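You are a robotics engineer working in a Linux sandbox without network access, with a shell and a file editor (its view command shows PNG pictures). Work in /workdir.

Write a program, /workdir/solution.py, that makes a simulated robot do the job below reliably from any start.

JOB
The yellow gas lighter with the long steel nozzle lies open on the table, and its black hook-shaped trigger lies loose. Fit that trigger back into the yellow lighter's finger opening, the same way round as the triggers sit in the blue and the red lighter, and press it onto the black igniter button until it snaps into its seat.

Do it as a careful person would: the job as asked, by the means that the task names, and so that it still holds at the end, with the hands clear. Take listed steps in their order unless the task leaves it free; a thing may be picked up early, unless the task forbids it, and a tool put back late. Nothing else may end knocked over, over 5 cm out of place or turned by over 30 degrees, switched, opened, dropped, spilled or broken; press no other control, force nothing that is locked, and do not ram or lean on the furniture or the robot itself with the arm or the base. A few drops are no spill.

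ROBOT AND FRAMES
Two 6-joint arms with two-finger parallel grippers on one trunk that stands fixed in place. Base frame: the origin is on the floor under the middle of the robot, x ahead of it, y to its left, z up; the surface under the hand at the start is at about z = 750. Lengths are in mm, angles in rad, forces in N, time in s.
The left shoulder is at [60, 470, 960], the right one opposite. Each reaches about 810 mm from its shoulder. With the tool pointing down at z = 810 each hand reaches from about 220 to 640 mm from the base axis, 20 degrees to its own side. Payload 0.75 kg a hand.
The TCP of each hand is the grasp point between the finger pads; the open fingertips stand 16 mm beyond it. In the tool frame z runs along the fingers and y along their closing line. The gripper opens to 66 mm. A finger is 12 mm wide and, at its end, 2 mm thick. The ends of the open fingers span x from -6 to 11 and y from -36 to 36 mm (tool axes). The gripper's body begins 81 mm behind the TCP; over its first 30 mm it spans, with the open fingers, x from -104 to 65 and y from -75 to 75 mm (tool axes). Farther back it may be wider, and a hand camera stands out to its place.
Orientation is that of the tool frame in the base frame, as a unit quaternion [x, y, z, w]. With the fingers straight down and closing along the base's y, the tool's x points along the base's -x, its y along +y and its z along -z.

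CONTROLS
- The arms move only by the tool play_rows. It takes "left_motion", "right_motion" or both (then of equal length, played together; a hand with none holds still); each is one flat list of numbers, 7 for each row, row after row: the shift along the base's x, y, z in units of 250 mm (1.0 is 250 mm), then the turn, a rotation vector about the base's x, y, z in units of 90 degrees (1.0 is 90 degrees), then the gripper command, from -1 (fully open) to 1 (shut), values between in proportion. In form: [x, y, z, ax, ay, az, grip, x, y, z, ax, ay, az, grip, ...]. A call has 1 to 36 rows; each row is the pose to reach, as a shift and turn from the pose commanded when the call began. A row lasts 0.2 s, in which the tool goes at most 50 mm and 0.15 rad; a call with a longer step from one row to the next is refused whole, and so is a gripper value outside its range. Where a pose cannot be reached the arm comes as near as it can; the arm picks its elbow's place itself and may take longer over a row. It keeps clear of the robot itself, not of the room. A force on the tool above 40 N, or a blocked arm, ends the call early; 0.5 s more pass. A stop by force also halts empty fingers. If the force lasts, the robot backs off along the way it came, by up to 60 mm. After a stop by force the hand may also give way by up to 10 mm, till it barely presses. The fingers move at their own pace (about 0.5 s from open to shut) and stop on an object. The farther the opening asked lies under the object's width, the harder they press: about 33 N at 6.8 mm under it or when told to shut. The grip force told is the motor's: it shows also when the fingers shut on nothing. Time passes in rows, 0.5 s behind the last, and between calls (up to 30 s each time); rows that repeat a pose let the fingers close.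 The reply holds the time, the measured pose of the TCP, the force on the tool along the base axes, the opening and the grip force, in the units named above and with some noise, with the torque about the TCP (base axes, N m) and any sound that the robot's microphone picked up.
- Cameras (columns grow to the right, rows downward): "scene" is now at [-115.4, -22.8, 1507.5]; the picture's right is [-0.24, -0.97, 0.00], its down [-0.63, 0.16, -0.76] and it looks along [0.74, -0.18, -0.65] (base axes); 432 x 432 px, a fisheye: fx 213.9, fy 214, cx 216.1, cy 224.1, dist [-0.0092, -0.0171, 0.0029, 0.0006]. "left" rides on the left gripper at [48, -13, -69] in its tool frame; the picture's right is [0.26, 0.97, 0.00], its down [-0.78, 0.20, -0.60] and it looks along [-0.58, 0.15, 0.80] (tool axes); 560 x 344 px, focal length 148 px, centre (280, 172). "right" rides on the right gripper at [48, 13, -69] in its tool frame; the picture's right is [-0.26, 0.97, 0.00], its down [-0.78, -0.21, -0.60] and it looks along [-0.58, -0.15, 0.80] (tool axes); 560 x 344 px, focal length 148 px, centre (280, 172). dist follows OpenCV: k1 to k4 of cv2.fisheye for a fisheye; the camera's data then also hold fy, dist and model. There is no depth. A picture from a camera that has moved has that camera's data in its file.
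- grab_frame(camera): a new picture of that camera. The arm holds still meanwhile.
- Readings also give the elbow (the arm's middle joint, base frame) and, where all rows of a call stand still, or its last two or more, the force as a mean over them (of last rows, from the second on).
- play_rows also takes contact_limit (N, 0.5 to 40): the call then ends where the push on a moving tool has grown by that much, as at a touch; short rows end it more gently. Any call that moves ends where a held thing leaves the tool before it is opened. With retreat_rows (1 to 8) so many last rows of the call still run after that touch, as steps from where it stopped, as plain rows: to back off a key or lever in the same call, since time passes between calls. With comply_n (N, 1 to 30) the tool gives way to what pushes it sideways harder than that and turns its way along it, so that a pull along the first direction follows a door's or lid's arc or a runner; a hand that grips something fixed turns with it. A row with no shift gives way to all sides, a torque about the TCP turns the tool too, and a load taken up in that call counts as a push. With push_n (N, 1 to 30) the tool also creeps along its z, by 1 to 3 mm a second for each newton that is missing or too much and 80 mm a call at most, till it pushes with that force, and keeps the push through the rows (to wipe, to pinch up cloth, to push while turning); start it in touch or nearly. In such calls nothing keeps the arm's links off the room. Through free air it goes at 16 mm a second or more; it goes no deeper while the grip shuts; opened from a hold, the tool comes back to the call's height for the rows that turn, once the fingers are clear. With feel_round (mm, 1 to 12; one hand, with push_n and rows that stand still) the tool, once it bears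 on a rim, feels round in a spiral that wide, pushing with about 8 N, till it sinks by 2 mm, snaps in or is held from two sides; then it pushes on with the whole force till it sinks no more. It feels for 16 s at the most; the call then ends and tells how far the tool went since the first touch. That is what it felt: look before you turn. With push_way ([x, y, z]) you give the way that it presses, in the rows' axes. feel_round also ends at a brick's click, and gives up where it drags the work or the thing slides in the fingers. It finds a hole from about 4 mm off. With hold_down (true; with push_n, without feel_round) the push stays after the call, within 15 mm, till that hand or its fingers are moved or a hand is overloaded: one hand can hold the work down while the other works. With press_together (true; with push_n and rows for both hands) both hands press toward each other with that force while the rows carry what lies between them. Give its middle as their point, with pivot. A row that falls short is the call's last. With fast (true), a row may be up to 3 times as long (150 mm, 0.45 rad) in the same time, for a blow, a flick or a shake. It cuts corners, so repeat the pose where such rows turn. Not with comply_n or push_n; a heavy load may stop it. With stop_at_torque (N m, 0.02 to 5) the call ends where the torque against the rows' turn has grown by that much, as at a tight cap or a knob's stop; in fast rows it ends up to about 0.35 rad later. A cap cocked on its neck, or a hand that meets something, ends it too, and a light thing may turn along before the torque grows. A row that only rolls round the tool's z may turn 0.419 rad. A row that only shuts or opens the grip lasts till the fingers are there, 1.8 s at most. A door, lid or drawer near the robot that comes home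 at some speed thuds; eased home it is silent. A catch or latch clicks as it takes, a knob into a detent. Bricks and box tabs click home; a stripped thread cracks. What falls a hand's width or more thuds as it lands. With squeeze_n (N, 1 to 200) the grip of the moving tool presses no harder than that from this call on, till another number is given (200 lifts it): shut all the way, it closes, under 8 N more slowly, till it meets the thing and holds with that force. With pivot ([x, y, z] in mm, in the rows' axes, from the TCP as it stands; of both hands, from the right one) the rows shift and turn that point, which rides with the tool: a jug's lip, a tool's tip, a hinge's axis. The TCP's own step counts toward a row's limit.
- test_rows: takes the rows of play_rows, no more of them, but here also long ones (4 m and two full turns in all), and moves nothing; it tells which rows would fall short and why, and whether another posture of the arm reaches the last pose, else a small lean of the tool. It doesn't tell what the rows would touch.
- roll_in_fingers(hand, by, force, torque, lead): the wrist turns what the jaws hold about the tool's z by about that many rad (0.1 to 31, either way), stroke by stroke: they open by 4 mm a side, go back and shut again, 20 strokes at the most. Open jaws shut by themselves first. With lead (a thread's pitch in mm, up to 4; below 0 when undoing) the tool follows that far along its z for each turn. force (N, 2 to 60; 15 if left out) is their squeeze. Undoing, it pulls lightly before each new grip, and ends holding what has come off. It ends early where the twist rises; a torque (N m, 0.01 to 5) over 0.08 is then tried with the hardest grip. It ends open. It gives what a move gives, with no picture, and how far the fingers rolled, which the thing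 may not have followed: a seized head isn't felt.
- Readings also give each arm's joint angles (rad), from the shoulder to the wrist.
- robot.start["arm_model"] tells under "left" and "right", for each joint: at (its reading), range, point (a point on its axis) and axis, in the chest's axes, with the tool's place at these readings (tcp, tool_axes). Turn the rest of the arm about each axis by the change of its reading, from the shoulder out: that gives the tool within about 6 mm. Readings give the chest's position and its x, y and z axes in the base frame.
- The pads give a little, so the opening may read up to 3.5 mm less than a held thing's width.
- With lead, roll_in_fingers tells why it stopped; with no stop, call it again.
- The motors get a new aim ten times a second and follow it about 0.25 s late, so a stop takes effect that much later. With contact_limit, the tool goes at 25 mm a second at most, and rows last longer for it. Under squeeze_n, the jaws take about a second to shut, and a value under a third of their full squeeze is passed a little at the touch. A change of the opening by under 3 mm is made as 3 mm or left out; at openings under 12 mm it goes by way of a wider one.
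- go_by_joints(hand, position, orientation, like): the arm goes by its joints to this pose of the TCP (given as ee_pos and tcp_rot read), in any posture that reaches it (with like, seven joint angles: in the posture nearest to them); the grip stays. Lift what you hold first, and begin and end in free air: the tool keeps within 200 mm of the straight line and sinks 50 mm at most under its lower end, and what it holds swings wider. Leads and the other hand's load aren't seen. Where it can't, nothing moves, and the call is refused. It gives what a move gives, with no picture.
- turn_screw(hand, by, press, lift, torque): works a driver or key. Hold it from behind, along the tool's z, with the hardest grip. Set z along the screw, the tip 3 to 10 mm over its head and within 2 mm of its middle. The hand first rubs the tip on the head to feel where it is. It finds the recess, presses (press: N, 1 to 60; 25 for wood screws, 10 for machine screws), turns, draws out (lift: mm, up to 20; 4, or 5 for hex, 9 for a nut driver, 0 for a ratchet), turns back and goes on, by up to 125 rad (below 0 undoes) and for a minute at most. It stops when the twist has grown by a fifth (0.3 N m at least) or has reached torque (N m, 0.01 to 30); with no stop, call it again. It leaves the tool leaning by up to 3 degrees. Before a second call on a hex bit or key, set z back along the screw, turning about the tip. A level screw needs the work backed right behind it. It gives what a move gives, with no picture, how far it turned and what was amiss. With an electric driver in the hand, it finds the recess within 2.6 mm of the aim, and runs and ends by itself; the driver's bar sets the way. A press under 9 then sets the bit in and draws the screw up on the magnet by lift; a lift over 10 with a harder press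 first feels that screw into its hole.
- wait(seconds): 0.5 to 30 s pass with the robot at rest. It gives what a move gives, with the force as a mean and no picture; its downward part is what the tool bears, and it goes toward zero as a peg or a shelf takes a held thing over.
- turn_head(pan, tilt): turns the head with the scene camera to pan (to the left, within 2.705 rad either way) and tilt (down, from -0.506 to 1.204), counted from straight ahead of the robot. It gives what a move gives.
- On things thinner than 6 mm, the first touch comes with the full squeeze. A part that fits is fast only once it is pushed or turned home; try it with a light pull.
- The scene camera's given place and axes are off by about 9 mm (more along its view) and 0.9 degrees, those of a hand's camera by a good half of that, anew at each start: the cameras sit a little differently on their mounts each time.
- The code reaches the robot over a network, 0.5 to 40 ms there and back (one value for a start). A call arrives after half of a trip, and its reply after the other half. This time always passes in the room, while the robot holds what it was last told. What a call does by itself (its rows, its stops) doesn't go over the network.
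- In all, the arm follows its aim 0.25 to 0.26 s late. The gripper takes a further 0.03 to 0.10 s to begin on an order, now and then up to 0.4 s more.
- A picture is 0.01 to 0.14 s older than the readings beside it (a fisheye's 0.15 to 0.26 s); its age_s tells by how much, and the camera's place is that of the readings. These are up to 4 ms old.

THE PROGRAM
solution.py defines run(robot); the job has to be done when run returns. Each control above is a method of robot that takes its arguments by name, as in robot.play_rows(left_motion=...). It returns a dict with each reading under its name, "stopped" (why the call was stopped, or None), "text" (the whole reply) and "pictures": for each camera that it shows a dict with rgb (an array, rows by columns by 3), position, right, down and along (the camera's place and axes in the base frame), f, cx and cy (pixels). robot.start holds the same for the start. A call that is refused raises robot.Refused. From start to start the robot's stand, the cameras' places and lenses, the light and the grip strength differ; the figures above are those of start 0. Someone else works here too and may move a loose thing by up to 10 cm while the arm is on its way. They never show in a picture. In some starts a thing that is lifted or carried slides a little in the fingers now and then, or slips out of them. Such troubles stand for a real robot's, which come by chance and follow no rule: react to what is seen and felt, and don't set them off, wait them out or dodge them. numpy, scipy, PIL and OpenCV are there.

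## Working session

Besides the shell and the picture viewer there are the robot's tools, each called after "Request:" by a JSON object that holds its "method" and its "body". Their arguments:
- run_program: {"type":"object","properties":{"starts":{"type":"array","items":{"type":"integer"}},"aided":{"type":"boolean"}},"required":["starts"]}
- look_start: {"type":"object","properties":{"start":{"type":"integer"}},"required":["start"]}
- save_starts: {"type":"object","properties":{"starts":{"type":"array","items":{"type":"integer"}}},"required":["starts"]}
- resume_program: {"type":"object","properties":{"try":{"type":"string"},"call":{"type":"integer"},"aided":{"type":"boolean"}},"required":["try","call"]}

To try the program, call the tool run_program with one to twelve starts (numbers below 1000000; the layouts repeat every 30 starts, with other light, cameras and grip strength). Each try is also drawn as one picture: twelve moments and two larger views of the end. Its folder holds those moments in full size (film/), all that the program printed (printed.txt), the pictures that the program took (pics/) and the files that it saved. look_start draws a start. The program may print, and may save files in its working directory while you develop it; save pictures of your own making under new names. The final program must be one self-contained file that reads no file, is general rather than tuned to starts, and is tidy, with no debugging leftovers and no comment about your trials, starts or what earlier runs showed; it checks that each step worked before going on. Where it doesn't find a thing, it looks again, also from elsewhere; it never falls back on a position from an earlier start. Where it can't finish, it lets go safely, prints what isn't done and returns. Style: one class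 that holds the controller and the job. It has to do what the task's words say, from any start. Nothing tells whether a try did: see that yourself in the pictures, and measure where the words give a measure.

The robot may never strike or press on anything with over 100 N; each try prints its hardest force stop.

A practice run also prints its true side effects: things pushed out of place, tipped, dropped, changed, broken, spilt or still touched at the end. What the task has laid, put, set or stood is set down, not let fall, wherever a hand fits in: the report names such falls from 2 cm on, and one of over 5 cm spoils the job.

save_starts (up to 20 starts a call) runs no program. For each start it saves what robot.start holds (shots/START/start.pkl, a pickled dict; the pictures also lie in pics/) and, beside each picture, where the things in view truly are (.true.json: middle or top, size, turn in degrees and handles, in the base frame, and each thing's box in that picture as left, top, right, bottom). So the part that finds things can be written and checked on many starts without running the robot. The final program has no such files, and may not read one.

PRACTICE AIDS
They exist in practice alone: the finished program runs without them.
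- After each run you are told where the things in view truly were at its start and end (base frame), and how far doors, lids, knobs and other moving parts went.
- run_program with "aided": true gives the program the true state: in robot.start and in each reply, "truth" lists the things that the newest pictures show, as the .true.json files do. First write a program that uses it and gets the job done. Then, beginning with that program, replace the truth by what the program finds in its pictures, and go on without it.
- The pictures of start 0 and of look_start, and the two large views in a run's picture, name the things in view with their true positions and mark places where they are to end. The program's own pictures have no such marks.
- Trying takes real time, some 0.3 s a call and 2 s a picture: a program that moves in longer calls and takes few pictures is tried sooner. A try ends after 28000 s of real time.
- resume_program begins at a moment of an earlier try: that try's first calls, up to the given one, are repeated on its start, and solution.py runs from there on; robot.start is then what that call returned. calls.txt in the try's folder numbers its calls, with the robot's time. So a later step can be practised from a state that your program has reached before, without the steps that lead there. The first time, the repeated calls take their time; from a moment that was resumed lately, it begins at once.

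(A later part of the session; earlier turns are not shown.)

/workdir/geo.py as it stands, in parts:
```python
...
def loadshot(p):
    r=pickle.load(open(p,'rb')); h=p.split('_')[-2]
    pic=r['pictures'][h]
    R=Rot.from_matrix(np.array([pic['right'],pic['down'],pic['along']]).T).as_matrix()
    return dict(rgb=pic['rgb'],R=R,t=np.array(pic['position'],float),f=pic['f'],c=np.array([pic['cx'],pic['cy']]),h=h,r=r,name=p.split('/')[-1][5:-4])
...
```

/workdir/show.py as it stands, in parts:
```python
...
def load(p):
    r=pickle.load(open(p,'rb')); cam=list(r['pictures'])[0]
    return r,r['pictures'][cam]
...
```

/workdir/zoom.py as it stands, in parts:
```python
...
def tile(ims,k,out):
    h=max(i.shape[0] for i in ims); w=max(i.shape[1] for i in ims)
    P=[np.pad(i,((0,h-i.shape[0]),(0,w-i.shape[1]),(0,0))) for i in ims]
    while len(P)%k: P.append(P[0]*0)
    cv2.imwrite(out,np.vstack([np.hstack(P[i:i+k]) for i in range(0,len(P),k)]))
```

```bash
cd /workdir && cat ligfit.py && cat trig.py && cat fing.py && cat geo.py && cat zoom.py && cat an3.py
```

```text
import pickle, glob
from vis import *
from geo import loadshot
from zoom import tile
np.set_printoptions(precision=2,suppress=True,linewidth=170)
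YG=(-1,1,0); DK=(.7,.3,0)
# counter-clockwise outline (material on the left)
side1=[(-135.3,-2.5),(-135.8,-8),(-135.3,-14),(-133.3,-18.5),(-129.5,-21.3),(-124,-22.5),(-112,-23),(-98,-22.7),(-81,-21.7)]
side2=[(-70,-20.7),(-58,-20.6),(-46,-20.2),(-34,-19.2),(-22,-18),(-10,-16.7),(-1,-15.5),(.3,-13),(2,-12),(13,-11.8)]
side3=[(13,1.4),(-2,1.4),(-4.5,3.5),(-7,8.5),(-10,13.5),(-14,17.5),(-19,20.2),(-25,21.5),(-32,21.8),(-44,21.2),(-58,19.8),(-74,17.9),(-90,16),(-106,13.3),(-120,10.2),(-130,7.5),(-133.8,5),(-135.3,0)]
guard=[(-49,17.6),(-45,18.2),(-36,18.4),(-27,18.3),(-22,17.3),(-17,14.8),(-13.5,11)]
back=[(-52,-1),(-52.8,2.5)]; back2=[(-52.6,9),(-51.8,13),(-50,16.6)]
chan=[(-15,-4.8),(-25,-7),(-35,-8.7),(-42,-9.2),(-46,-8.5)]
housing=[(-77,1.8),(-59.6,1.8),(-59.6,9.2),(-77,9.2)]; button=[(-60,3.9),(-51.4,3.9),(-51.4,8),(-60,8)]
W0=[(side1,False,6,9,YG),(side2,False,6,9,YG),(side3,False,6,9,YG),(guard,False,5,9,YG),(back2,False,2,5,YG),(chan,False,2,5,YG),
    (housing,True,5.5,12.5,DK),(button,True,7,11,DK),([(22,-10),(90,-10)],False,7.5,10.5,YG),([(90,-1),(22,-1)],False,7.5,10.5,YG)]
CNT=[[max(1,round(np.linalg.norm(np.subtract(b,a))/1.5)) for a,b in zip(p,p[1:]+p[:1])] for p,*_ in W0]
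x0=np.concatenate([np.r_[np.ravel(w[0]),w[2],w[3]] for w in W0])
def walls(x):
    out=[];k=0
    for w in W0: n=2*len(w[0]); out.append((x[k:k+n].reshape(-1,2),w[1],x[k+n],x[k+n+1],w[4])); k+=n+2
    return out
def fingers(v,mount,w):
    m=np.zeros((344,560),np.uint8); A=np.array([8.41,.2,16.69]);C=np.array([-1.78,.21,16.47])
    for sy in(-1,1):
        P=np.array([A,C,C+70*np.array([-.343,.089,-1]),A+60*np.array([.206,.422,-1]),A+[20,35,-50],A+[16,0,-60],A+[0,45,-60]])+[0,w/2,0]
        u=project(v,apply(inv(mount),P*[1,sy,1])); cv2.fillConvexPoly(m,cv2.convexHull(np.clip(u,-3000,3000).astype(np.int32)),1)
    return cv2.dilate(m,np.ones((7,7)))
if __name__=='__main__':
    m_,G,cams,NOM=pickle.load(open('fing.pkl','rb'))
    def mount(st,h): c=cams[G.index((st,h))]; return frame(turn(c[:3]/57.3)@NOM[h][0],NOM[h][1]+c[3:])
    V=pickle.load(open('views_L.pkl','rb'))
    for v in V: v['T0']=inv(frame(v['RL'],v['tL'])); v['m']=mount(20,'left'); v['tool']=frame(v['R'],v['t'])@inv(frame(*NOM['left']))
    for run,st in (('005_start20',20),('004_start6',6)):
        for p in sorted(glob.glob(f'runs/{run}/shot*_L*')):
            v=loadshot(p) ; h=v['h']
            if (st==20 and h=='left') or (st==20 and int(v['name'][:3])>85): continue
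            t=[t for t in v['r']['truth'] if t['name']=='gas lighter' and t['centre'][1]>-200][0]
            v['m']=mount(st,h); v['tool']=frame(v['R'],v['t'])@inv(frame(*NOM[h]))
            v['T0']=inv(v['tool']@v['m'])@yawed(t['yaw'],np.r_[t['centre'][:2],750]); V.append(v)
    for v in V: v['c']=np.array([279.5,171.5]); v['img']=v['rgb'].astype(np.float32); v['T']=v['T0'].copy(); v['hid']=fingers(v,v['m'],66)
    x=x0.copy(); nx=len(x); piv=frame(None,(-40,0,9))
    for k,rad in enumerate([14,10,7,5,3,2,2,2,1.5,1.5,1.5,1.5]):
        M=edge_model(walls(x),CNT); free=k>4
        dP=[]
        for j in range(nx if free else 0): y=x.copy(); y[j]+=1e-4; dP.append(edge_model(walls(y),CNT)['point'])
        H=np.zeros((nx+6*len(V),)*2); b=np.zeros(len(H)); R=[];WL=[]
        for gi,v in enumerate(V):
            T=v['T']; idx,u,n=outline(v,M,T,v['hid'])
            if rad>4: s=M['wall'][idx]; s=(s<3)|(s>7); idx,u,n=idx[s],u[s],n[s]
            r,s=find_edges(v,u,n,M['colour'][idx],rad); w=(s>4)/(1+(r/(rad/4))**2)/.3**2/3*np.where(M['wall'][idx]>7,.3,1)
            J=np.zeros((len(u),nx+6))
            for j,d in enumerate(dP): J[:,j]=((project(v,apply(T,d[idx]))-u)*n).sum(1)/1e-4
            for j in range(6): J[:,nx+j]=((project(v,apply(T@piv@offset(1e-5*np.eye(6)[j])@inv(piv),M['point'][idx]))-u)*n).sum(1)/1e-5
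            ii=nx+6*gi+np.arange(6); ix=np.r_[np.arange(nx),ii]; H[np.ix_(ix,ix)]+=J.T@(J*w[:,None]); b[ix]+=J.T@(w*r)
            PR=np.array([10,10,10,.04,.04,.06])*(1 if k>2 else np.array([1,1,.3,.1,.1,1])); H[ii,ii]+=1/PR**2; b[ii]-=coords(inv(piv)@inv(v['T0'])@T@piv)/PR**2
            R+=list(r[s>4]); WL+=list(M['wall'][idx][s>4]); v['res']=np.median(np.abs(r))
        lam=np.full(nx,4.); kk=0
        for wi,w_ in enumerate(W0):
            kk+=2*len(w_[0])+2
            if wi<3: lam[kk-1]=1e6
            lam[kk-2]=.5
        ii=np.arange(nx); H[ii,ii]+=lam; b[ii]-=lam*(x-x0); d=np.linalg.solve(H,b); x+=d[:nx]
        for gi,v in enumerate(V): v['T']=v['T']@piv@offset(d[nx+6*gi:nx+6*gi+6])@inv(piv)
        R=np.abs(R);WL=np.array(WL); print(rad,np.median(R),np.array([np.median(R[WL==i]) if (WL==i).any() else 0 for i in range(10)]))
    for w in walls(x): print([tuple(a) for a in w[0].round(1).tolist()],round(w[2],1),round(w[3],1))
    for v in V[::2]:
        T=v['tool']@v['m']@v['T']@piv; print(v['name'],'%.2f'%v['res'],T[:3,3],np.degrees(rotvec(T[:3,:3])))
    pickle.dump(walls(x),open('lig.pkl','wb'))
from geo import *
from scipy.ndimage import map_coordinates, gaussian_filter1d
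from zoom import tile
np.set_printoptions(precision=2,suppress=True,linewidth=170)
def pr(P,R,t):
    c=(P-t)@R; return c[...,:2]/c[...,2:]*148.2+[279.5,171.5]
def search(img,u,n,rad):
    s=np.arange(-rad-1,rad+1.01,.25); P=u[:,None]+s[None,:,None]*n[:,None]
    prof=map_coordinates(img,[P[...,1],P[...,0]],order=1,mode='nearest')
    g=gaussian_filter1d(prof,2.5,axis=1,order=1)*4; g[:,:4]=0; g[:,-4:]=0
    k=g.argmax(1).clip(1,len(s)-2); i=np.arange(len(u)); l,c,r=g[i,k-1],g[i,k],g[i,k+1]
    return s[k]+.25*np.clip(.5*(l-r)/(l-2*c+r-1e-9),-1,1),c
def px(L): 
    a=np.array(L,float); p=np.c_[a[:,0]/5,-a[:,1]/5]-[177/5,-135/5]; return p@Rz(-11)[:2,:2].T
body=px([(104,95),(106,115),(111,137),(120,160),(135,177),(152,188),(207,177),(188,168),(172,145),(163,115),(160,82),(148,81)])
lip=px([(148,83),(160,83),(160,69),(154,65),(149,69)])
blade=px([(154,190),(157,205),(289,173),(286,160)])
stubL=px([(66,164),(69,181),(130,168),(126,151)]); stubS=px([(89,137),(92,149),(115,143),(112,132)])
POL=[body,lip,blade,stubL,stubS]; ZZ=[(-4,4),(-3.5,3.5),(-3.3,3.3),(-2.5,2.5),(-2,2)]
x0=np.concatenate([np.r_[p.ravel(),z] for p,z in zip(POL,ZZ)])
def unpack(x):
    out=[];k=0
    for p in POL: n=p.size; out.append((x[k:k+n].reshape(-1,2),x[k+n],x[k+n+1])); k+=n+2
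    return out
CNT=[[max(1,int(round(np.linalg.norm(b-a)/.8))) for a,b in zip(p,np.roll(p,-1,0))] for p in POL]
def samples(x):
    P=[];T=[];N=[]
    for (p,z0,z1),cnt in zip(unpack(x),CNT):
        nn=[]
        for a,b,c in zip(p,np.roll(p,-1,0),cnt):
            d=(b-a)/np.linalg.norm(b-a); n=np.array([d[1],-d[0]]); nn.append(n); q=a+((np.arange(c)+.5)/c)[:,None]*(b-a)
            for z,s in ((z0,-1),(z1,1)):
                P.append(np.c_[q,np.full(c,z)]); T.append(np.tile(np.r_[d,0],(c,1))); N.append(np.tile(np.r_[n,s],(c,1)))
        for i,a in enumerate(p):
            zs=z0+(z1-z0)*np.array([.2,.5,.8]); P.append(np.c_[np.tile(a,(3,1)),zs]); T.append(np.tile([0,0,1.],(3,1))); N.append(np.tile(np.r_[nn[i]+nn[i-1],0],(3,1)))
    return np.vstack(P),np.vstack(T),np.vstack(N)
def mask(x,R,t):
    m=np.zeros((344*4,560*4),np.uint8)
    for p,z0,z1 in unpack(x):
        a=pr(np.c_[p,np.full(len(p),z0)],R,t); b=pr(np.c_[p,np.full(len(p),z1)],R,t)
        F=[a,b]+[np.array([a[i-1],a[i],b[i],b[i-1]]) for i in range(len(p))]
        for f in F: cv2.fillPoly(m,[np.round(((f+.5)*4-.5)*16).astype(np.int32)],1,shift=4)
    return m
def geom(x,R,t):
    P,T,N=samples(x); u=pr(P,R,t); d=pr(P+.01*T,R,t)-u; n=np.c_[d[:,1],-d[:,0]]; n/=np.linalg.norm(n,axis=1)[:,None]+1e-12
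    n*=np.sign(((pr(P+.01*N,R,t)-u)*n).sum(1))[:,None]; return u,n
def sil(x,R,t):
    u,n=geom(x,R,t); m=mask(x,R,t); ok=(u>4).all(1)&(u<[555,339]).all(1)
    for d in (.45,1.2,2):
        q=np.round((u+d*n+.5)*4-.5).astype(int).clip(0,[2239,1375]); ok&=m[q[:,1],q[:,0]]==0
    return u,n,ok
if __name__=='__main__':
    m_,G,cams,NOM=pickle.load(open('fing.pkl','rb'))
    V=[loadshot(p) for p in sorted(glob.glob('runs/005_start20/shot*right_T*'))]+[loadshot(p) for p in sorted(glob.glob('runs/004_start6/shot*right_T*'))[1:]]
    W=[]
    for v in V:
        st=6 if v['name'][2]=='_' else 20
        c=cams[G.index((st,'right'))]; Rt=v['R']@NOM['right'][0].T; v['t']=v['t']+Rt@c[3:]
        tr=[t for t in v['r']['truth'] if t['name']=='lighter trigger' and t['centre'][1]>-200]
        if not tr: continue
        v['img']=(v['rgb'][...,1].astype(np.float32)-.45*v['rgb'][...,0]).astype(np.float32)
        A=Rz(tr[0]['yaw']+90+11); C=np.array(tr[0]['centre'])
        o=ortho(v,C[0]-40,C[0]+40,C[1]-40,C[1]+40,756,2,img=v['img']); o[o==0]=90
        R,t=A.T@v['R'],A.T@(v['t']-C); mk=cv2.resize(mask(x0,R,t).astype(np.float32),(560,344),interpolation=cv2.INTER_AREA)
        om=ortho(v,C[0]-27,C[0]+27,C[1]-27,C[1]+27,756,2,img=mk)
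        sc=cv2.matchTemplate(-o,om,cv2.TM_CCOEFF_NORMED); j,i=np.unravel_index(sc.argmax(),sc.shape)
        if sc.max()<.6: continue
        C=C+[(i-26)/2,-(j-26)/2,0]; v['R0'],v['t0']=A.T@v['R'],A.T@(v['t']-C); v['c6']=np.zeros(6); W.append(v)
    def cam(v,c): E=ex(c[:3]/57.3); return E@v['R0'],E@v['t0']+c[3:]
    x=x0.copy(); nx=len(x); PR=np.array([2,2,5,8,8,3.]); print(len(W))
    for k,rad in enumerate([5,4,3,2,2,2,1.5,1.5,1.5,1.5]):
        H=np.zeros((nx+6*len(W),)*2); b=np.zeros(len(H)); allr=[]
        S0=samples(x)[0]; dS=[]
        for j in range(nx): y=x.copy(); y[j]+=1e-4; dS.append(samples(y)[0])
        for gi,v in enumerate(W):
            R,t=cam(v,v['c6']); u,n,ok=sil(x,R,t); u,n=u[ok],n[ok]; r,s=search(v['img'],u,n,rad); w=(s>5)/(1+(r/(rad/4))**2)/.3**2/3
            J=np.array([((pr(d[ok],R,t)-u)*n).sum(1)/1e-4 for d in dS]+[((pr(S0[ok],*cam(v,v['c6']+1e-4*np.eye(6)[j]))-u)*n).sum(1)/1e-4 for j in range(6)]).T
            ix=np.r_[np.arange(nx),nx+6*gi+np.arange(6)]; H[np.ix_(ix,ix)]+=J.T@(J*w[:,None]); b[ix]+=J.T@(w*r); allr+=list(r[s>5])
            ii=nx+6*gi+np.arange(6); H[ii,ii]+=1/PR**2; b[ii]-=v['c6']/PR**2
        lam=1e5 if k<3 else 2.; ii=np.arange(nx); H[ii,ii]+=lam; b[ii]-=lam*(x-x0)
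        d=np.linalg.solve(H,b); x+=d[:nx]
        for gi,v in enumerate(W): v['c6']+=d[nx+6*gi:nx+6*gi+6]
        print(rad,np.median(np.abs(allr)))
    for p,z0,z1 in unpack(x): print(p.round(1).tolist(),round(z0,1),round(z1,1))
    print(np.mean([v['c6'] for v in W],0),np.std([v['c6'] for v in W],0))
    P=samples(x)[0]
    for a in (0,5,11,15): print(a,np.ptp(P@Rz(a).T,axis=0))
    pickle.dump(unpack(x),open('trig.pkl','wb'))
    ims=[]
    for v in W[1:-2:3][:6]+W[-2:]:
        R,t=cam(v,v['c6']); u,n,ok=sil(x,R,t); c=pr(np.zeros(3),R,t); sc=330/np.ptp(u,axis=0).max()
        M=np.array([[sc,0,200-sc*c[0]],[0,sc,200-sc*c[1]]]); im=cv2.warpAffine((255*(v['rgb'][:,:,::-1]/255)**.6).astype(np.uint8),M,(400,400),flags=cv2.INTER_CUBIC)
        for q in u[ok]: cv2.circle(im,tuple(int(round(a)) for a in M@np.r_[q,1]),1,(0,0,255),-1)
        ims.append(im)
    tile(ims,4,'v/a.png')
from geo import *
from scipy.optimize import least_squares
from scipy.ndimage import map_coordinates, gaussian_filter1d
np.set_printoptions(precision=2,suppress=True,linewidth=170)
def nominal(r,h):
    pic=r['pictures'][h]; Rt=Rot.from_quat(r[h+'_tcp_rot']).as_matrix()
    R=Rot.from_matrix(np.array([pic['right'],pic['down'],pic['along']]).T).as_matrix()
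    return Rt.T@R, Rt.T@(pic['position']-np.array(r[h+'_ee_pos']))
items=[]
N={'left':[],'right':[]}
for s in range(30):
    d=pickle.load(open(f'shots/{s}/start.pkl','rb'))
    for h in N:
        N[h].append(nominal(d,h)); items.append(dict(g=(s,h),h=h,rgb=d['pictures'][h]['rgb'],w=d[h+'_grip_width']))
NOM={h:(Rot.from_matrix([a for a,b in N[h]]).mean().as_matrix(),np.mean([b for a,b in N[h]],0)) for h in N}
for p in sorted(glob.glob('runs/005_start20/shot*_G*')):
    v=loadshot(p); w=v['r'][v['h']+'_grip_width']
    if w>30: items.append(dict(g=(20,v['h']),h=v['h'],rgb=v['rgb'],w=w))
def pr(P,R,t):
    c=(P-t)@R; return c[...,:2]/c[...,2:]*148.2+[279.5,171.5]
def search(img,u,n,rad):
    s=np.arange(-rad-1,rad+1.01,.25); P=u[:,None]+s[None,:,None]*n[:,None]
    prof=map_coordinates(img,[P[...,1],P[...,0]],order=1,mode='nearest')
    g=gaussian_filter1d(prof,2.5,axis=1,order=1)*4; g[:,:4]=0; g[:,-4:]=0
    k=g.argmax(1).clip(1,len(s)-2); i=np.arange(len(u)); l,c,r=g[i,k-1],g[i,k],g[i,k+1]
    return s[k]+.25*np.clip(.5*(l-r)/(l-2*c+r-1e-9),-1,1),c
if __name__=='__main__':
    for h in N: print(h,NOM[h][0].round(4).tolist(),NOM[h][1],np.std([b for a,b in N[h]],0))
    R,t=NOM['right']
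    ray=lambda u:R@np.r_[(np.array(u)-[280,172])/148.2,1]
    def tri(ul,ur):
        f=lambda P:np.r_[pr(np.array([P[0],-33-P[1],P[2]]),R,t)-ul,pr(np.array([P[0],33+P[1],P[2]]),R,t)-ur]
        return least_squares(f,[0,0,10.]).x
    A=tri((232.4,159.2),(333.5,134)); C=tri((238.6,171),(333.5,147.5))
    def dirn(l0,l1,r0,r1):
        a=np.cross(ray(l0),ray(l1))*[1,-1,1]; b=np.cross(ray(r0),ray(r1)); d=np.cross(a,b); return d/-d[2]
    d1=dirn((232.4,159.2),(120,223.2),(333.5,134),(460,150.4)); d3=dirn((238.6,171),(214,300),(333.5,147.5),(416,296))
    print(A,C,d1,d3)
    G=sorted({i['g'] for i in items}); cams=np.zeros((len(G),6)); m=np.r_[A,C,d1[:2],d3[:2]]
    def pts(m,w):
        A,C=m[:3],m[3:6]; out=[];tan=[];sg=[]
        for sy in (-1,1):
            for P0,d,ts,sn in ((A,np.r_[m[6:8],-1],np.linspace(3,42,20),1),(A,C-A,np.linspace(.25,.75,4),-1),(C,np.r_[m[8:10],-1],np.linspace(3,62,24),-1)):
                P=P0+ts[:,None]*d+[0,w/2,0]; out.append(P*[1,sy,1]); tan.append((P+.01*d)*[1,sy,1]); sg+= [sn*sy]*len(ts)
        return np.vstack(out),np.vstack(tan),np.array(sg)
    def cam(it,cams):
        c=cams[G.index(it['g'])]; R,t=NOM[it['h']]; return ex(c[:3]/57.3)@R,t+c[3:]
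    for it in items: it['img']=np.minimum(it['rgb'].astype(np.float32).max(2),140)
    def geom(m,c,it):
        R,t=NOM[it['h']]; R=ex(c[:3]/57.3)@R; t=t+c[3:]
        P,T,sg=pts(m,it['w']); u=pr(P,R,t); d=pr(T,R,t)-u; n=np.c_[d[:,1],-d[:,0]]*sg[:,None]; return u,n/np.linalg.norm(n,axis=1)[:,None]
    PR=np.array([.4,.4,.4,3,3,3.])
    for k,rad in enumerate([35,25,12,6,3,2,2,2]):
        ng=len(G); H=np.zeros((10+6*ng,)*2); b=np.zeros(10+6*ng); allr=[]
        for it in items:
            gi=G.index(it['g']); u,n=geom(m,cams[gi],it); r,s=search(it['img'],u,n,rad)
            ok=(s>6)&(u>2).all(1)&(u<[557,341]).all(1); w=ok/(1+(r/(rad/6))**2)/max(.15,rad/6)**2/4
            J=np.zeros((len(u),16))
            for j in range(16):
                x=np.r_[m,cams[gi]]; x[j]+=1e-4; J[:,j]=((geom(x[:10],x[10:],it)[0]-u)*n).sum(1)/1e-4
            ix=np.r_[np.arange(10),10+6*gi+np.arange(6)]; H[np.ix_(ix,ix)]+=J.T@(J*w[:,None]); b[ix]+=J.T@(w*r); it['res']=np.where(ok,r,np.nan); allr.append(it['res'])
        H[10:,10:]+=np.diag(np.tile(1/PR**2,ng)); b[10:]-=(cams/PR**2).ravel(); H[:10,:10]+=np.eye(10)*(1e6 if k<2 else 1e-2)
        d=np.linalg.solve(H,b); m+=d[:10]; cams+=d[10:].reshape(-1,6)
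        print(rad,m,np.nanmedian(np.abs(allr)))
    print(m.round(3).tolist()); print(np.nanmedian(allr,0)); print(cams.mean(0),cams.std(0))
    for g,c in list(zip(G,cams))[10:16]+list(zip(G,cams))[40:42]: print(g,c)
    print(np.sort([np.nanmedian(np.abs(it['res'])) for it in items]))
    pickle.dump((m,G,cams,NOM),open('fing.pkl','wb'))
import numpy as np, cv2, pickle, glob
from lib import *
def loadshot(p):
    r=pickle.load(open(p,'rb')); h=p.split('_')[-2]
    pic=r['pictures'][h]
    R=Rot.from_matrix(np.array([pic['right'],pic['down'],pic['along']]).T).as_matrix()
    return dict(rgb=pic['rgb'],R=R,t=np.array(pic['position'],float),f=pic['f'],c=np.array([pic['cx'],pic['cy']]),h=h,r=r,name=p.split('/')[-1][5:-4])
def proj(v,P,R=None,t=None):
    R=v['R'] if R is None else R; t=v['t'] if t is None else t
    c=(P-t)@R
    return c[...,:2]/np.maximum(c[...,2:],1e-3)*v['f']+v['c']-0.5
def ortho(v,x0,x1,y0,y1,z,s,R=None,t=None,img=None):
    X,Y=np.meshgrid(np.arange(x0,x1,1/s),np.arange(y1,y0,-1/s))
    P=np.stack([X,Y,X*0+z],-1); u=proj(v,P,R,t).astype(np.float32)
    return cv2.remap(v['rgb'] if img is None else img,u[...,0],u[...,1],cv2.INTER_CUBIC)
import sys,pickle,cv2,numpy as np
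from show import load
def zoom(p,x0,y0,x1,y1,s,gamma=1.0):
    r,pic=load(p); im=pic['rgb'][y0:y1,x0:x1,::-1]
    im=(255*(im/255.)**gamma).astype(np.uint8)
    return cv2.resize(im,None,fx=s,fy=s,interpolation=cv2.INTER_CUBIC)
def tile(ims,k,out):
    h=max(i.shape[0] for i in ims); w=max(i.shape[1] for i in ims)
    P=[np.pad(i,((0,h-i.shape[0]),(0,w-i.shape[1]),(0,0))) for i in ims]
    while len(P)%k: P.append(P[0]*0)
    cv2.imwrite(out,np.vstack([np.hstack(P[i:i+k]) for i in range(0,len(P),k)]))
import sys
from lib import *; from plot import *
def qest(k,r,h):
    q=np.array(r[h+'_joint angles'])[J6]; p,R,J=k.fk(q)
    A=np.vstack([J[:3]/.1,J[3:]/.0007,np.eye(6)/.0006]); b=np.r_[(np.array(r[h+'_ee_pos'])-p)/.1,rv(Rot.from_quat(r[h+'_tcp_rot']).as_matrix()@R.T)/.0007,np.zeros(6)]
    return q+np.linalg.lstsq(A,b,rcond=None)[0]
if __name__=='__main__':
  cols=[]
  for run in sys.argv[1:]:
    d=pickle.load(open(f'shots/{int(run.split("start")[1])%30}/start.pkl','rb'))
    log=pickle.load(open(run+'/log.pkl','rb'))
    for h in 'left','right':
        k=Kin(d,h); QC=[];Q=[]
        for r in log:
            if r['tag'].startswith(h):
                q=qest(k,r,h); Q.append(q); QC.append(k.ik(*r['cmd'][h],q)[0])
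        Q=np.array(Q);QC=np.array(QC)
        cols.append([panel([(QC-QC[0])[:,j]*1000,(Q-QC[0])[:,j]*1000,(QC-Q)[:,j]*1000],f'{run[-7:]} {h} j{j} err {((QC-Q)[:47,j]*1000).min():.1f} {((QC-Q)[:47,j]*1000).max():.1f}',w=480,h=190) for j in range(6)])
  grid([c[j] for j in range(6) for c in cols],len(cols),'v/p.png')
```

View /workdir/start0/pics/000_scene.png

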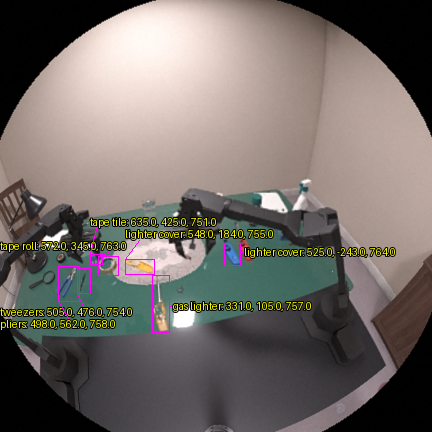

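```bash
cd /workdir && cat show.py e3.py e2.py; ls runs/*/ | head -60; ls v; python3 -c "
import pickle
d=pickle.load(open('shots/0/start.pkl','rb'))
for k,v in d.items():
    if k=='pictures': print({c:{kk:(vv if kk!='rgb' else vv.shape) for kk,vv in p.items()} for c,p in v.items()})
    else: print(k,v)
"
```

```text
import sys,pickle,cv2,glob,numpy as np
def load(p):
    r=pickle.load(open(p,'rb')); cam=list(r['pictures'])[0]
    return r,r['pictures'][cam]
if __name__=='__main__':
    out=sys.argv[1]; s=float(sys.argv[2]); ims=[]
    for p in sys.argv[3:]:
        r,pic=load(p)
        im=cv2.resize(pic['rgb'][:,:,::-1],None,fx=s,fy=s,interpolation=cv2.INTER_CUBIC)
        cv2.putText(im,p.split('/')[-1],(5,20),0,0.6,(0,255,255),1)
        ims.append(im)
    k=2 if len(ims)>1 else 1
    while len(ims)%k: ims.append(ims[0]*0)
    cv2.imwrite(out,np.vstack([np.hstack(ims[i:i+k]) for i in range(0,len(ims),k)]))
def run(robot):
    c=Ctl(robot)
    for h in c.cmd: c.cmd[h]=(c.cmd[h][0],DOWN.copy())
    c.cmdto('right',[380,-300,950],DOWN)
    for h,p in (('left',[350,50,860]),('right',[435,-60,860])):
        c.cmdto(h,p,DOWN,hold=2)
        k=c.kin[h]; q0,_=k.ik(np.array(p,float),DOWN,c.q(h))
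        amp=np.array([15,45,30,20,25,20])*1e-3
        def go(a,tag,hold=0):
            pp,R,_=k.fk(q0+a*amp)
            c.rel(h,pp-c.cmd[h][0],rv(R@c.cmd[h][1].T),tag=h+tag,hold=hold)
        for a in np.r_[np.linspace(0,1,9),[1]*6,np.linspace(1,-1,17),[-1]*6,np.linspace(-1,0,9)]: go(a,'sweep')
        for a in [1,1,1,-1,-1,-1,1,0,0,0,-1,0,0,0,.6,.6,-.6,-.6,.8,-.8,0,0]: go(a,'step')
        c.cmdto(h,[350,300 if h=='left' else -300,930],DOWN)
    c.save()
def run(robot):
    c=Ctl(robot)
    L=np.array([381.,5,757]); T=np.array([435.,-87,754]); B=np.array([598.,-339,759])
    c.cmdto('right',[380,-300,950],DOWN); c.cmdto('left',[380,200,950],DOWN)
    for h in 'left','right':
        for g in (-1,-.5,0,.3,.6,1):
            c.rel(h,[0,0,0],grip=g,hold=3); c.shot(h,'G')
        c.rel(h,[0,0,0],grip=-1,hold=1)
    def view(h,P,yaw,tilt,zt,back,tag):
        R=Rz(yaw)@Ry(-tilt)@DOWN
        cam=R@np.array([48,13 if h=='right' else -13,-69.])
        f=Rz(yaw)@np.array([1.,0,0])
        p=np.array([P[0],P[1],0])-f*back-cam; p[2]=zt
        if c.cmdto(h,p,R,hold=2) is not None: c.shot(h,tag)
    S=L+[-40,3,0]
    c.cmdto('left',[370,20,860],DOWN)
    for yaw in (0,-30,-60,-90,-120,-150,-60,0,30,60):
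        for tilt,zt,back in ((0,803,5),(0,803,35),(15,806,20)):
            view('left',S,yaw,tilt,zt,back,'L')
    view('left',L+[-110,0,0],0,0,810,0,'L'); view('left',L+[-110,0,0],-90,0,810,10,'L')
    view('left',S,-90,0,870,20,'L'); view('left',S,0,0,870,40,'L')
    c.cmdto('left',[350,50,880],DOWN)
    for ax in range(3):
        for st in [1]*10+[-1]*20+[1]*10:
            d=np.zeros(3); d[ax]=st
            c.rel('left',d,tag=f'fr{ax}')
    c.cmdto('left',[350,300,900],DOWN)
    c.cmdto('right',[420,-120,880],DOWN)
    for yaw in (0,30,60,90,120,150,60,0,-30,-60):
        for tilt,zt,back in ((0,795,5),(0,795,40),(20,800,20)):
            view('right',T,yaw,tilt,zt,back,'T')
    c.cmdto('right',[420,-120,880],DOWN)
    for yaw in (0,45,90,135,60,-30):
        for tilt,zt,back in ((0,803,5),(15,806,20)):
            view('right',S,yaw,tilt,zt,back,'L')
    c.cmdto('right',[420,-120,880],DOWN)
    c.cmdto('right',[560,-320,880],DOWN)
    for yaw in (0,-30,30,60,90):
        for tilt,zt,back in ((0,808,0),(15,812,10)):
            view('right',B,yaw,tilt,zt,back,'B')
    c.cmdto('right',[560,-320,900],DOWN)
    c.save()
runs/002_start1/:
pics

runs/004_start6/:
calls.txt
film
film.png
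pics
printed.txt
shot_01_left_L1.pkl
shot_02_left_L2.pkl
shot_03_left_L2b.pkl
shot_04_left_L3.pkl
shot_05_left_L3b.pkl
shot_06_left_L4.pkl
shot_07_left_L5.pkl
shot_08_right_T1.pkl
shot_09_right_T2.pkl
shot_10_right_T3.pkl
shot_11_right_L6.pkl
shot_12_right_B1.pkl
solution.py

runs/005_start20/:
calls.txt
film
film.png
log.pkl
pics
printed.txt
shot_001_left_G.pkl
shot_002_left_G.pkl
shot_003_left_G.pkl
shot_004_left_G.pkl
shot_005_left_G.pkl
shot_006_left_G.pkl
shot_007_right_G.pkl
shot_008_right_G.pkl
shot_009_right_G.pkl
shot_010_right_G.pkl
shot_011_right_G.pkl
shot_012_right_G.pkl
shot_013_left_L.pkl
shot_014_left_L.pkl
shot_015_left_L.pkl
shot_016_left_L.pkl
shot_017_left_L.pkl
shot_018_left_L.pkl
shot_019_left_L.pkl
shot_020_left_L.pkl
shot_021_left_L.pkl
shot_022_left_L.pkl
shot_023_left_L.pkl
shot_024_left_L.pkl
shot_025_left_L.pkl
shot_026_left_L.pkl
shot_027_left_L.pkl
shot_028_left_L.pkl
shot_029_left_L.pkl
shot_030_left_L.pkl
a.png
b.png
c.png
med9.png
p.png
z1.png
stopped None
text time_s: 0.0
left_ee_pos: [390.5, 303.7, 1008.9]
left_tcp_rot: [0.001, 1.0, 0.002, -0.005]
left_ft_force: [0.8, 0.6, 0.3]
left_ft_torque: [-0.04, -0.07, 0.0]
left_grip_width: 65.9
left_grip_force: 0.0
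left_joint angles: [0.466, 0.054, 0.0, 1.676, 0.0, 1.424, 0.464]
left_elbow: [128.1, 436.1, 1255.9]
right_ee_pos: [347.5, -67.2, 1002.7]
right_tcp_rot: [-0.001, 1.0, -0.006, -0.004]
right_ft_force: [-0.6, -0.5, 0.3]
right_ft_torque: [-0.02, 0.04, -0.04]
right_grip_width: 65.9
right_grip_force: 0.0
right_joint angles: [0.951, 0.508, 0.0, 1.031, 0.0, 1.616, 0.948]
right_elbow: [174.9, -309.1, 1192.9]
chest position: [0.1, 0.1, 959.9]
chest axes: [[1.0, -0.0002, 0.0], [0.0002, 1.0, 0.0], [0.0, 0.0, 1.0]]
head pan, tilt: [-0.244, 0.705]
time_s 0.0
left_ee_pos [390.5, 303.7, 1008.9]
left_tcp_rot [0.001, 1.0, 0.002, -0.005]
left_ft_force [0.8, 0.6, 0.3]
left_ft_torque [-0.04, -0.07, 0.0]
left_grip_width 65.9
left_grip_force 0.0
left_joint angles [0.466, 0.054, 0.0, 1.676, 0.0, 1.424, 0.464]
left_elbow [128.1, 436.1, 1255.9]
right_ee_pos [347.5, -67.2, 1002.7]
right_tcp_rot [-0.001, 1.0, -0.006, -0.004]
right_ft_force [-0.6, -0.5, 0.3]
right_ft_torque [-0.02, 0.04, -0.04]
right_grip_width 65.9
right_grip_force 0.0
right_joint angles [0.951, 0.508, 0.0, 1.031, 0.0, 1.616, 0.948]
right_elbow [174.9, -309.1, 1192.9]
chest position [0.1, 0.1, 959.9]
chest axes [[1.0, -0.0002, 0.0], [0.0002, 1.0, 0.0], [0.0, 0.0, 1.0]]
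head pan, tilt [-0.244, 0.705]
{'scene': {'position': array([-115.4,  -22.8, 1507.5]), 'right': array([-0.2425, -0.9702,  0.    ]), 'down': array([-0.6283,  0.157 , -0.762 ]), 'along': array([ 0.7392, -0.1847, -0.6476]), 'f': 213.9, 'cx': 216.1, 'cy': 224.1, 'fy': 214.0, 'dist': array([-0.0092, -0.0171,  0.0029,  0.0006]), 'model': 'fisheye', 'age_s': 0.2, 'rgb': (432, 432, 3)}, 'right': {'position': array([ 300. ,  -54.4, 1072.8]), 'right': array([ 0.2539,  0.9671, -0.0138]), 'down': array([ 0.7806, -0.1964,  0.5934]), 'along': array([ 0.5711, -0.1613, -0.8048]), 'f': 148.2, 'cx': 280.0, 'cy': 172.0, 'age_s': 0.047, 'rgb': (344, 560, 3)}, 'left': {'position': array([ 341.7,  291.3, 1078.7]), 'right': array([-0.2542,  0.9671,  0.0073]), 'down': array([0.7819, 0.201 , 0.5901]), 'along': array([ 0.5693,  0.1557, -0.8073]), 'f': 148.2, 'cx': 280.0, 'cy': 172.0, 'age_s': 0.03, 'rgb': (344, 560, 3)}}
arm_model {'left': {'at': [0.46653, 0.05498, 0.0, 1.67534, 0.00017, 1.42384, 0.46373], 'range': [[-3.05433, 3.05433], [-1.81514, 1.22173], [0.0, 0.0], [0.03491, 3.10669], [-3.05433, 3.05433], [-1.8326, 2.19911], [-3.05433, 3.05433]], 'point': [[60.0, 470.0, -48.1], [60.0, 470.0, 0.0], [60.0, 470.0, 0.0], [127.8, 435.8, 296.3], [304.2, 347.0, 264.5], [392.4, 302.6, 248.7], [391.2, 303.2, 143.9]], 'axis': [[0.0, 0.0, -1.0], [0.4497, 0.8932, 0.0], [0.0, 0.0, 0.0], [0.4497, 0.8932, 0.0], [-0.8818, 0.444, 0.1587], [0.4497, 0.8932, -0.0002], [0.0112, -0.0054, 0.9999]], 'slides': [False, False, False, False, False, False, False], 'tcp': [390.2, 303.7, 48.9], 'tool_axes': [[-0.9999, 0.0019, 0.0104], [0.002, 1.0, 0.0054], [-0.0104, 0.0054, -0.9999]]}, 'right': {'at': [0.95086, 0.50772, 0.0, 1.03236, 0.00017, 1.61617, 0.94824], 'range': [[-3.05433, 3.05433], [-1.81514, 1.22173], [0.0, 0.0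], [0.03491, 3.10669], [-3.05433, 3.05433], [-1.8326, 2.19911], [-3.05433, 3.05433]], 'point': [[60.0, -470.0, -48.0], [60.0, -470.0, 0.0], [60.0, -470.0, 0.0], [175.0, -308.9, 233.2], [291.1, -146.2, 239.4], [349.2, -64.9, 242.5], [348.2, -66.1, 137.7]], 'axis': [[0.0, 0.0, 1.0], [-0.8139, 0.5809, 0.0], [0.0, 0.0, 0.0], [-0.8139, 0.5809, 0.0], [0.5807, 0.8136, 0.0308], [-0.8139, 0.5809, 0.0002], [-0.0087, -0.0118, -0.9999]], 'slides': [False, False, False, False, False, False, False], 'tcp': [347.5, -67.2, 42.7], 'tool_axes': [[-1.0, -0.0019, 0.0079], [-0.002, 0.9999, -0.0118], [-0.0079, -0.0118, -0.9999]]}}
```

```bash
cd /workdir && rm -f v/a.png && cat > t1.py <<'E'
from vis import *
from geo import *
from zoom import tile
import glob
ims=[]
for n in (13,22,89,91,95,54):
    p=glob.glob(f'runs/005_start20/shot_{n:03d}*')[0]
    v=loadshot(p); print(p,v['t'])
    im=(255*(v['rgb'][:,:,::-1]/255)**.7).astype(np.uint8)
    ims.append(cv2.resize(im[30:330,80:480],None,fx=2,fy=2,interpolation=cv2.INTER_CUBIC))
tile(ims,2,'v/a.png')
E
python3 t1.py; cat runs/005_start20/printed.txt | head -30; cat shots/0/pics/*scene.true.json 2>/dev/null | head -60; ls shots/0 shots/0/pics
```

```text
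runs/005_start20/shot_013_left_L.pkl [331.7   9.  876.8]
runs/005_start20/shot_022_left_L.pkl [341.1  17.2 874.3]
runs/005_start20/shot_089_right_B.pkl [ 595.7 -340.9  874.8]
runs/005_start20/shot_091_right_B.pkl [ 595.3 -338.8  876.5]
runs/005_start20/shot_095_right_B.pkl [ 588.6 -349.1  844.5]
runs/005_start20/shot_054_right_T.pkl [ 411.6 -125.3  845.5]
unreachable right [ 646.06921938 -326.25833025  808.        ] 18.046607028416915 [ 2.40649863e-01  1.22173000e+00  2.90081931e-01 -1.74846065e-04
  1.60296160e+00 -2.83842967e-01]
{"time_s": 0.0, "things": [{"name": "yellow lighter igniter button", "centre": [277.0, 111.0, 759.0], "moves": "slides", "axis": [-1.0, 0.0, 0.0], "now": -0.0, "shut_open": [0.0, 4.0]}, {"name": "lighter trigger", "centre": [385.0, 13.0, 754.0], "size": [28.0, 45.0, 8.0], "yaw": -90.0, "tilt": 0, "foot_top_z": [750.0, 758.0]}, {"name": "ignition wire", "centre": [305.0, 108.0, 761.0], "corners": [[334.0, 99.0, 761.0], [315.0, 116.0, 760.0], [276.0, 95.0, 761.0], [276.0, 95.0, 761.0]], "top_z": 762.0}, {"name": "gas lighter", "centre": [331.0, 105.0, 757.0], "size": [270.0, 44.0, 15.0], "yaw": 0.0, "tilt": 0, "foot_top_z": [750.0, 765.0], "box": [152, 275, 169, 332]}, {"name": "gas hose", "centre": [298.0, 105.0, 756.0], "corners": [[334.0, 101.0, 759.0], [334.0, 101.0, 759.0], [259.0, 96.0, 759.0], [259.0, 96.0, 759.0]], "top_z": 760.0}, {"name": "yellow lighter gas lever", "centre": [266.0, 101.0, 761.0], "moves": "slides", "axis": [-1.0, 0.0, 0.0], "now": -0.0, "shut_open": [0.0, 4.0]}, {"name": "tape roll", "centre": [572.0, 345.0, 763.0], "size": [90.0, 90.0, 24.0], "yaw": -70.0, "tilt": 1, "foot_top_z": [750.0, 775.0], "box": [98, 256, 118, 275]}, {"name": "lighter cover", "centre": [548.0, 184.0, 755.0], "size": [157.0, 44.0, 9.0], "yaw":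 58.0, "tilt": 180, "foot_top_z": [751.0, 760.0], "box": [125, 259, 154, 274]}, {"name": "small screwdriver", "centre": [575.0, -7.0, 758.0], "size": [134.0, 15.0, 18.0], "yaw": 51.0, "tilt": 30, "foot_top_z": [747.0, 770.0]}, {"name": "tweezers", "centre": [505.0, 476.0, 754.0], "size": [128.0, 7.0, 9.0], "yaw": -8.0, "tilt": 0, "foot_top_z": [750.0, 759.0], "box": [77, 268, 90, 293]}, {"name": "lighter cover", "centre": [525.0, -243.0, 764.0], "size": [157.0, 44.0, 9.0], "yaw": 3.0, "tilt": 0, "foot_top_z": [759.0, 768.0], "box": [224, 243, 240, 265]}, {"name": "lighter trigger", "centre": [548.0, -239.0, 759.0], "size": [28.0, 44.0, 8.0], "yaw": -90.0, "tilt": 0, "foot_top_z": [755.0, 763.0]}, {"name": "gas lighter", "centre": [581.0, -240.0, 757.0], "size": [270.0, 44.0, 15.0], "yaw": 3.0, "tilt": 0, "foot_top_z": [750.0, 765.0]}, {"name": "pliers", "centre": [498.0, 562.0, 758.0], "size": [173.0, 40.0, 16.0], "yaw": -22.0, "tilt": 1, "foot_top_z": [748.0, 767.0], "handles": [[464.0, 585.0, 757.0]], "box": [58, 266, 79, 301]}, {"name": "tape tile", "centre": [635.0, 425.0, 751.0], "size": [60.0, 40.0, 3.0], "yaw": -82.0, "tilt": 0, "foot_top_z": [750.0, 753.0], "box": [90, 254, 102, 264]}, {"name": "lighter collar", "centre": [640.0, -16.0, 759.0], "size": [32.0, 19.0, 16.0], "yaw": -174.0, "tilt": 180, "foot_top_z": [751.0, 767.0]}]}shots/0:
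pics
start.pkl

shots/0/pics:
000_left.json
000_left.png
000_left.true.json
000_right.json
000_right.png
000_right.true.json
000_scene.json
000_scene.png
000_scene.true.json
```

View /workdir/v/a.png

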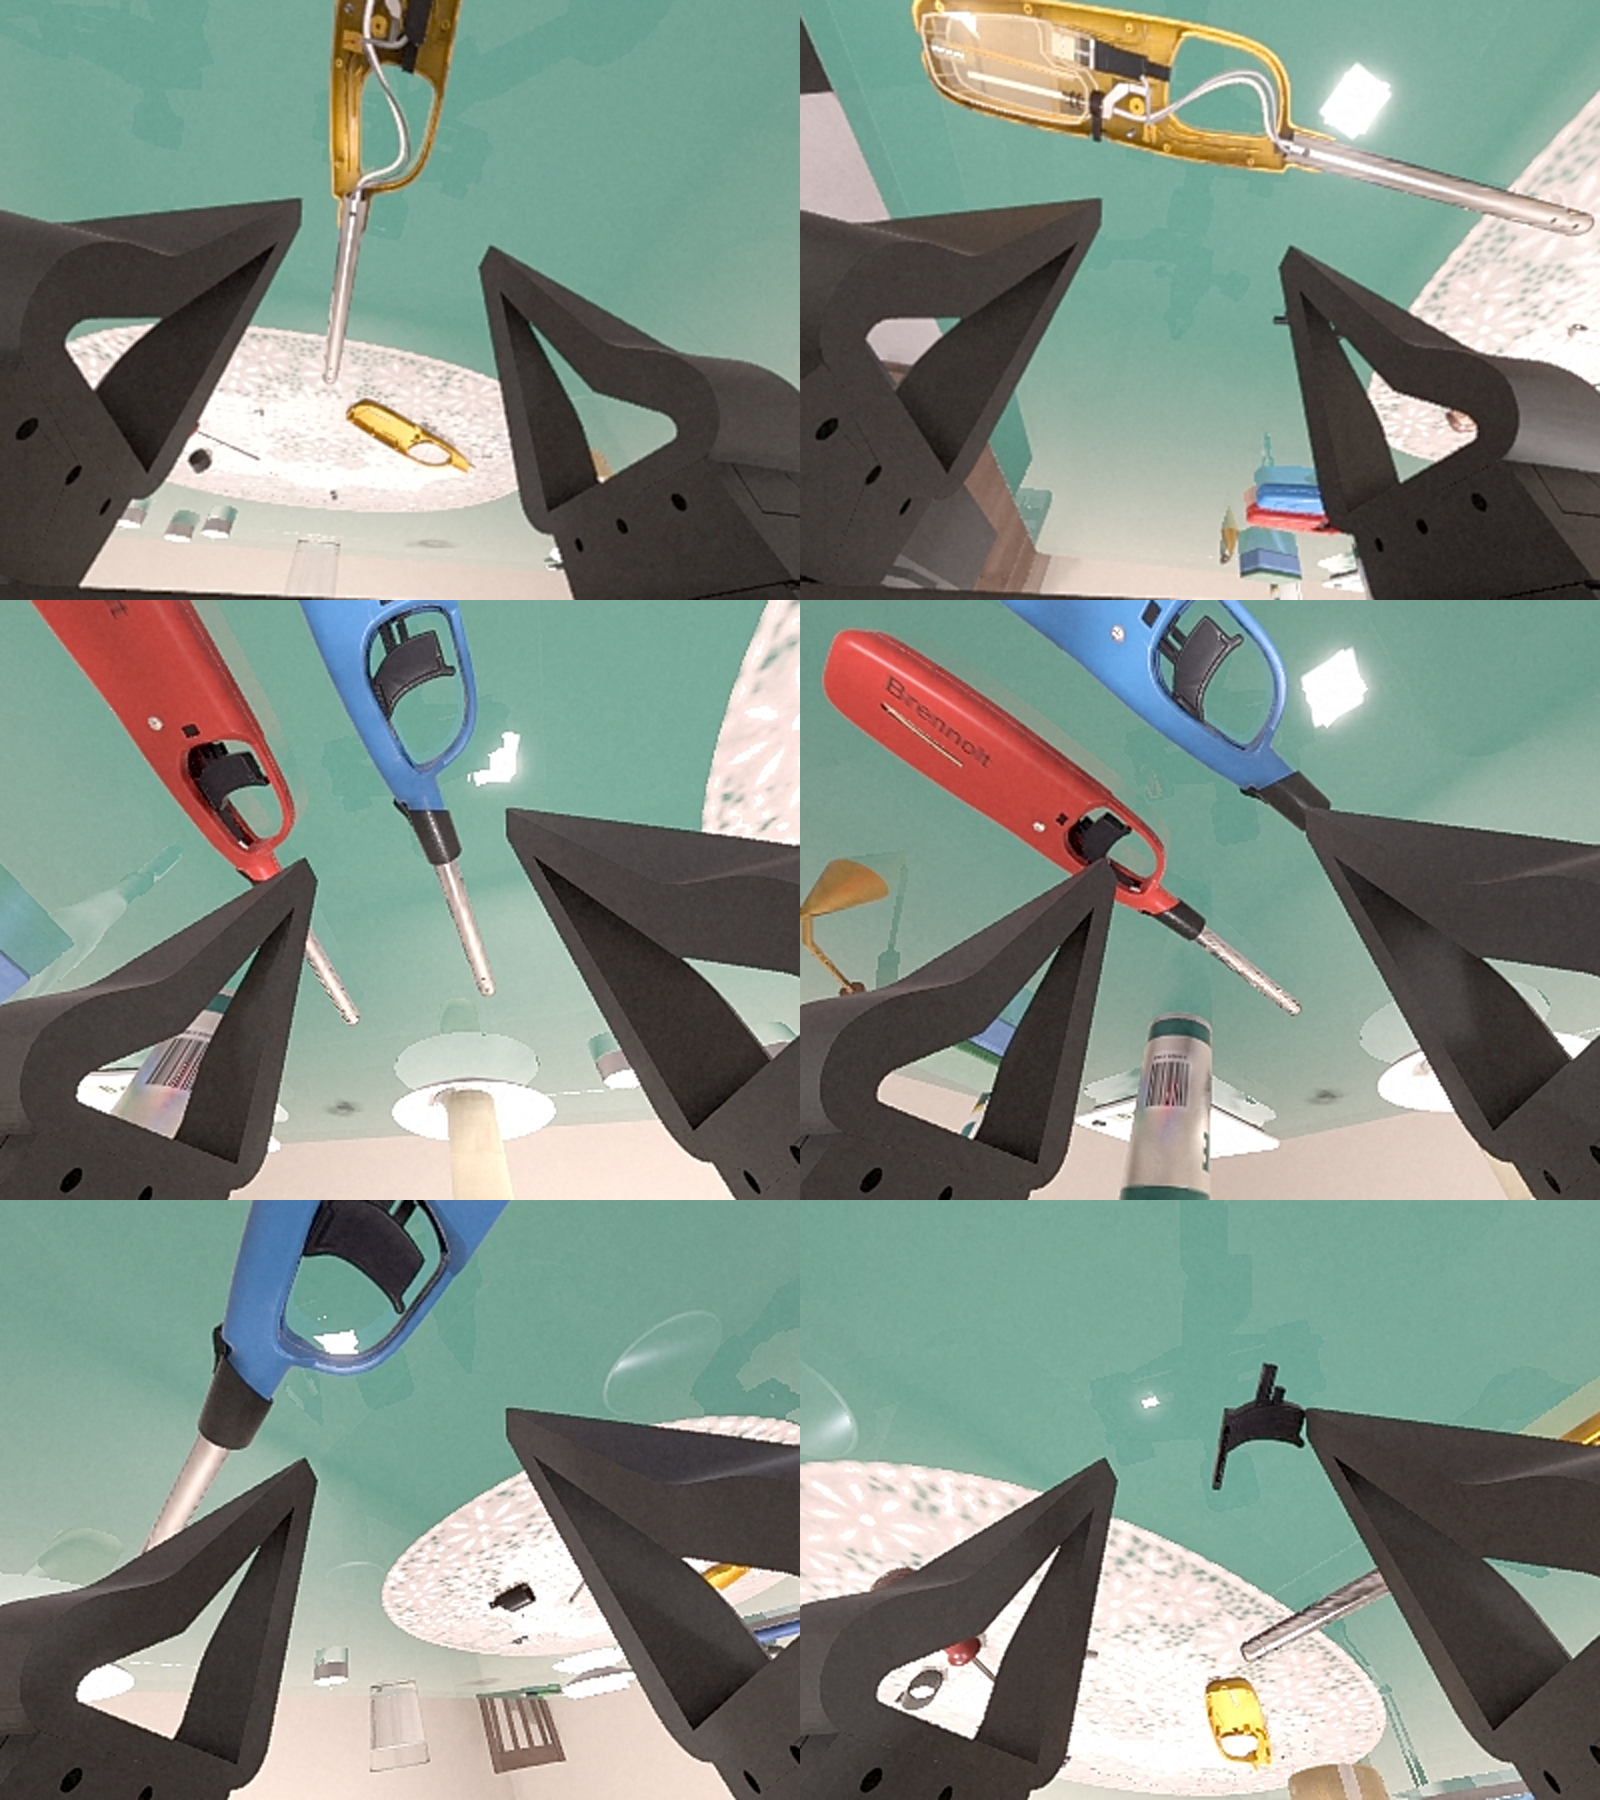

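```bash
cd /workdir && ls runs/005_start20/film runs/006_start20/film; python3 -c "
import cv2,glob
for p in sorted(glob.glob('runs/005_start20/film/*')): print(p,cv2.imread(p).shape)"
```

```text
runs/005_start20/film:
00_0s.png
01_18s.png
02_42s.png
03_63s.png
04_81s.png
05_97s.png
06_121s.png
07_142s.png
08_166s.png
09_197s.png
10_247s.png
11_282s.png

runs/006_start20/film:
00_0s.png
01_11s.png
02_21s.png
03_32s.png
04_43s.png
05_54s.png
06_66s.png
07_77s.png
08_88s.png
09_98s.png
10_110s.png
11_117s.png
runs/005_start20/film/00_0s.png (400, 640, 3)
runs/005_start20/film/01_18s.png (400, 640, 3)
runs/005_start20/film/02_42s.png (400, 640, 3)
runs/005_start20/film/03_63s.png (400, 640, 3)
runs/005_start20/film/04_81s.png (400, 640, 3)
runs/005_start20/film/05_97s.png (400, 640, 3)
runs/005_start20/film/06_121s.png (400, 640, 3)
runs/005_start20/film/07_142s.png (400, 640, 3)
runs/005_start20/film/08_166s.png (400, 640, 3)
runs/005_start20/film/09_197s.png (400, 640, 3)
runs/005_start20/film/10_247s.png (400, 640, 3)
runs/005_start20/film/11_282s.png (400, 640, 3)
```

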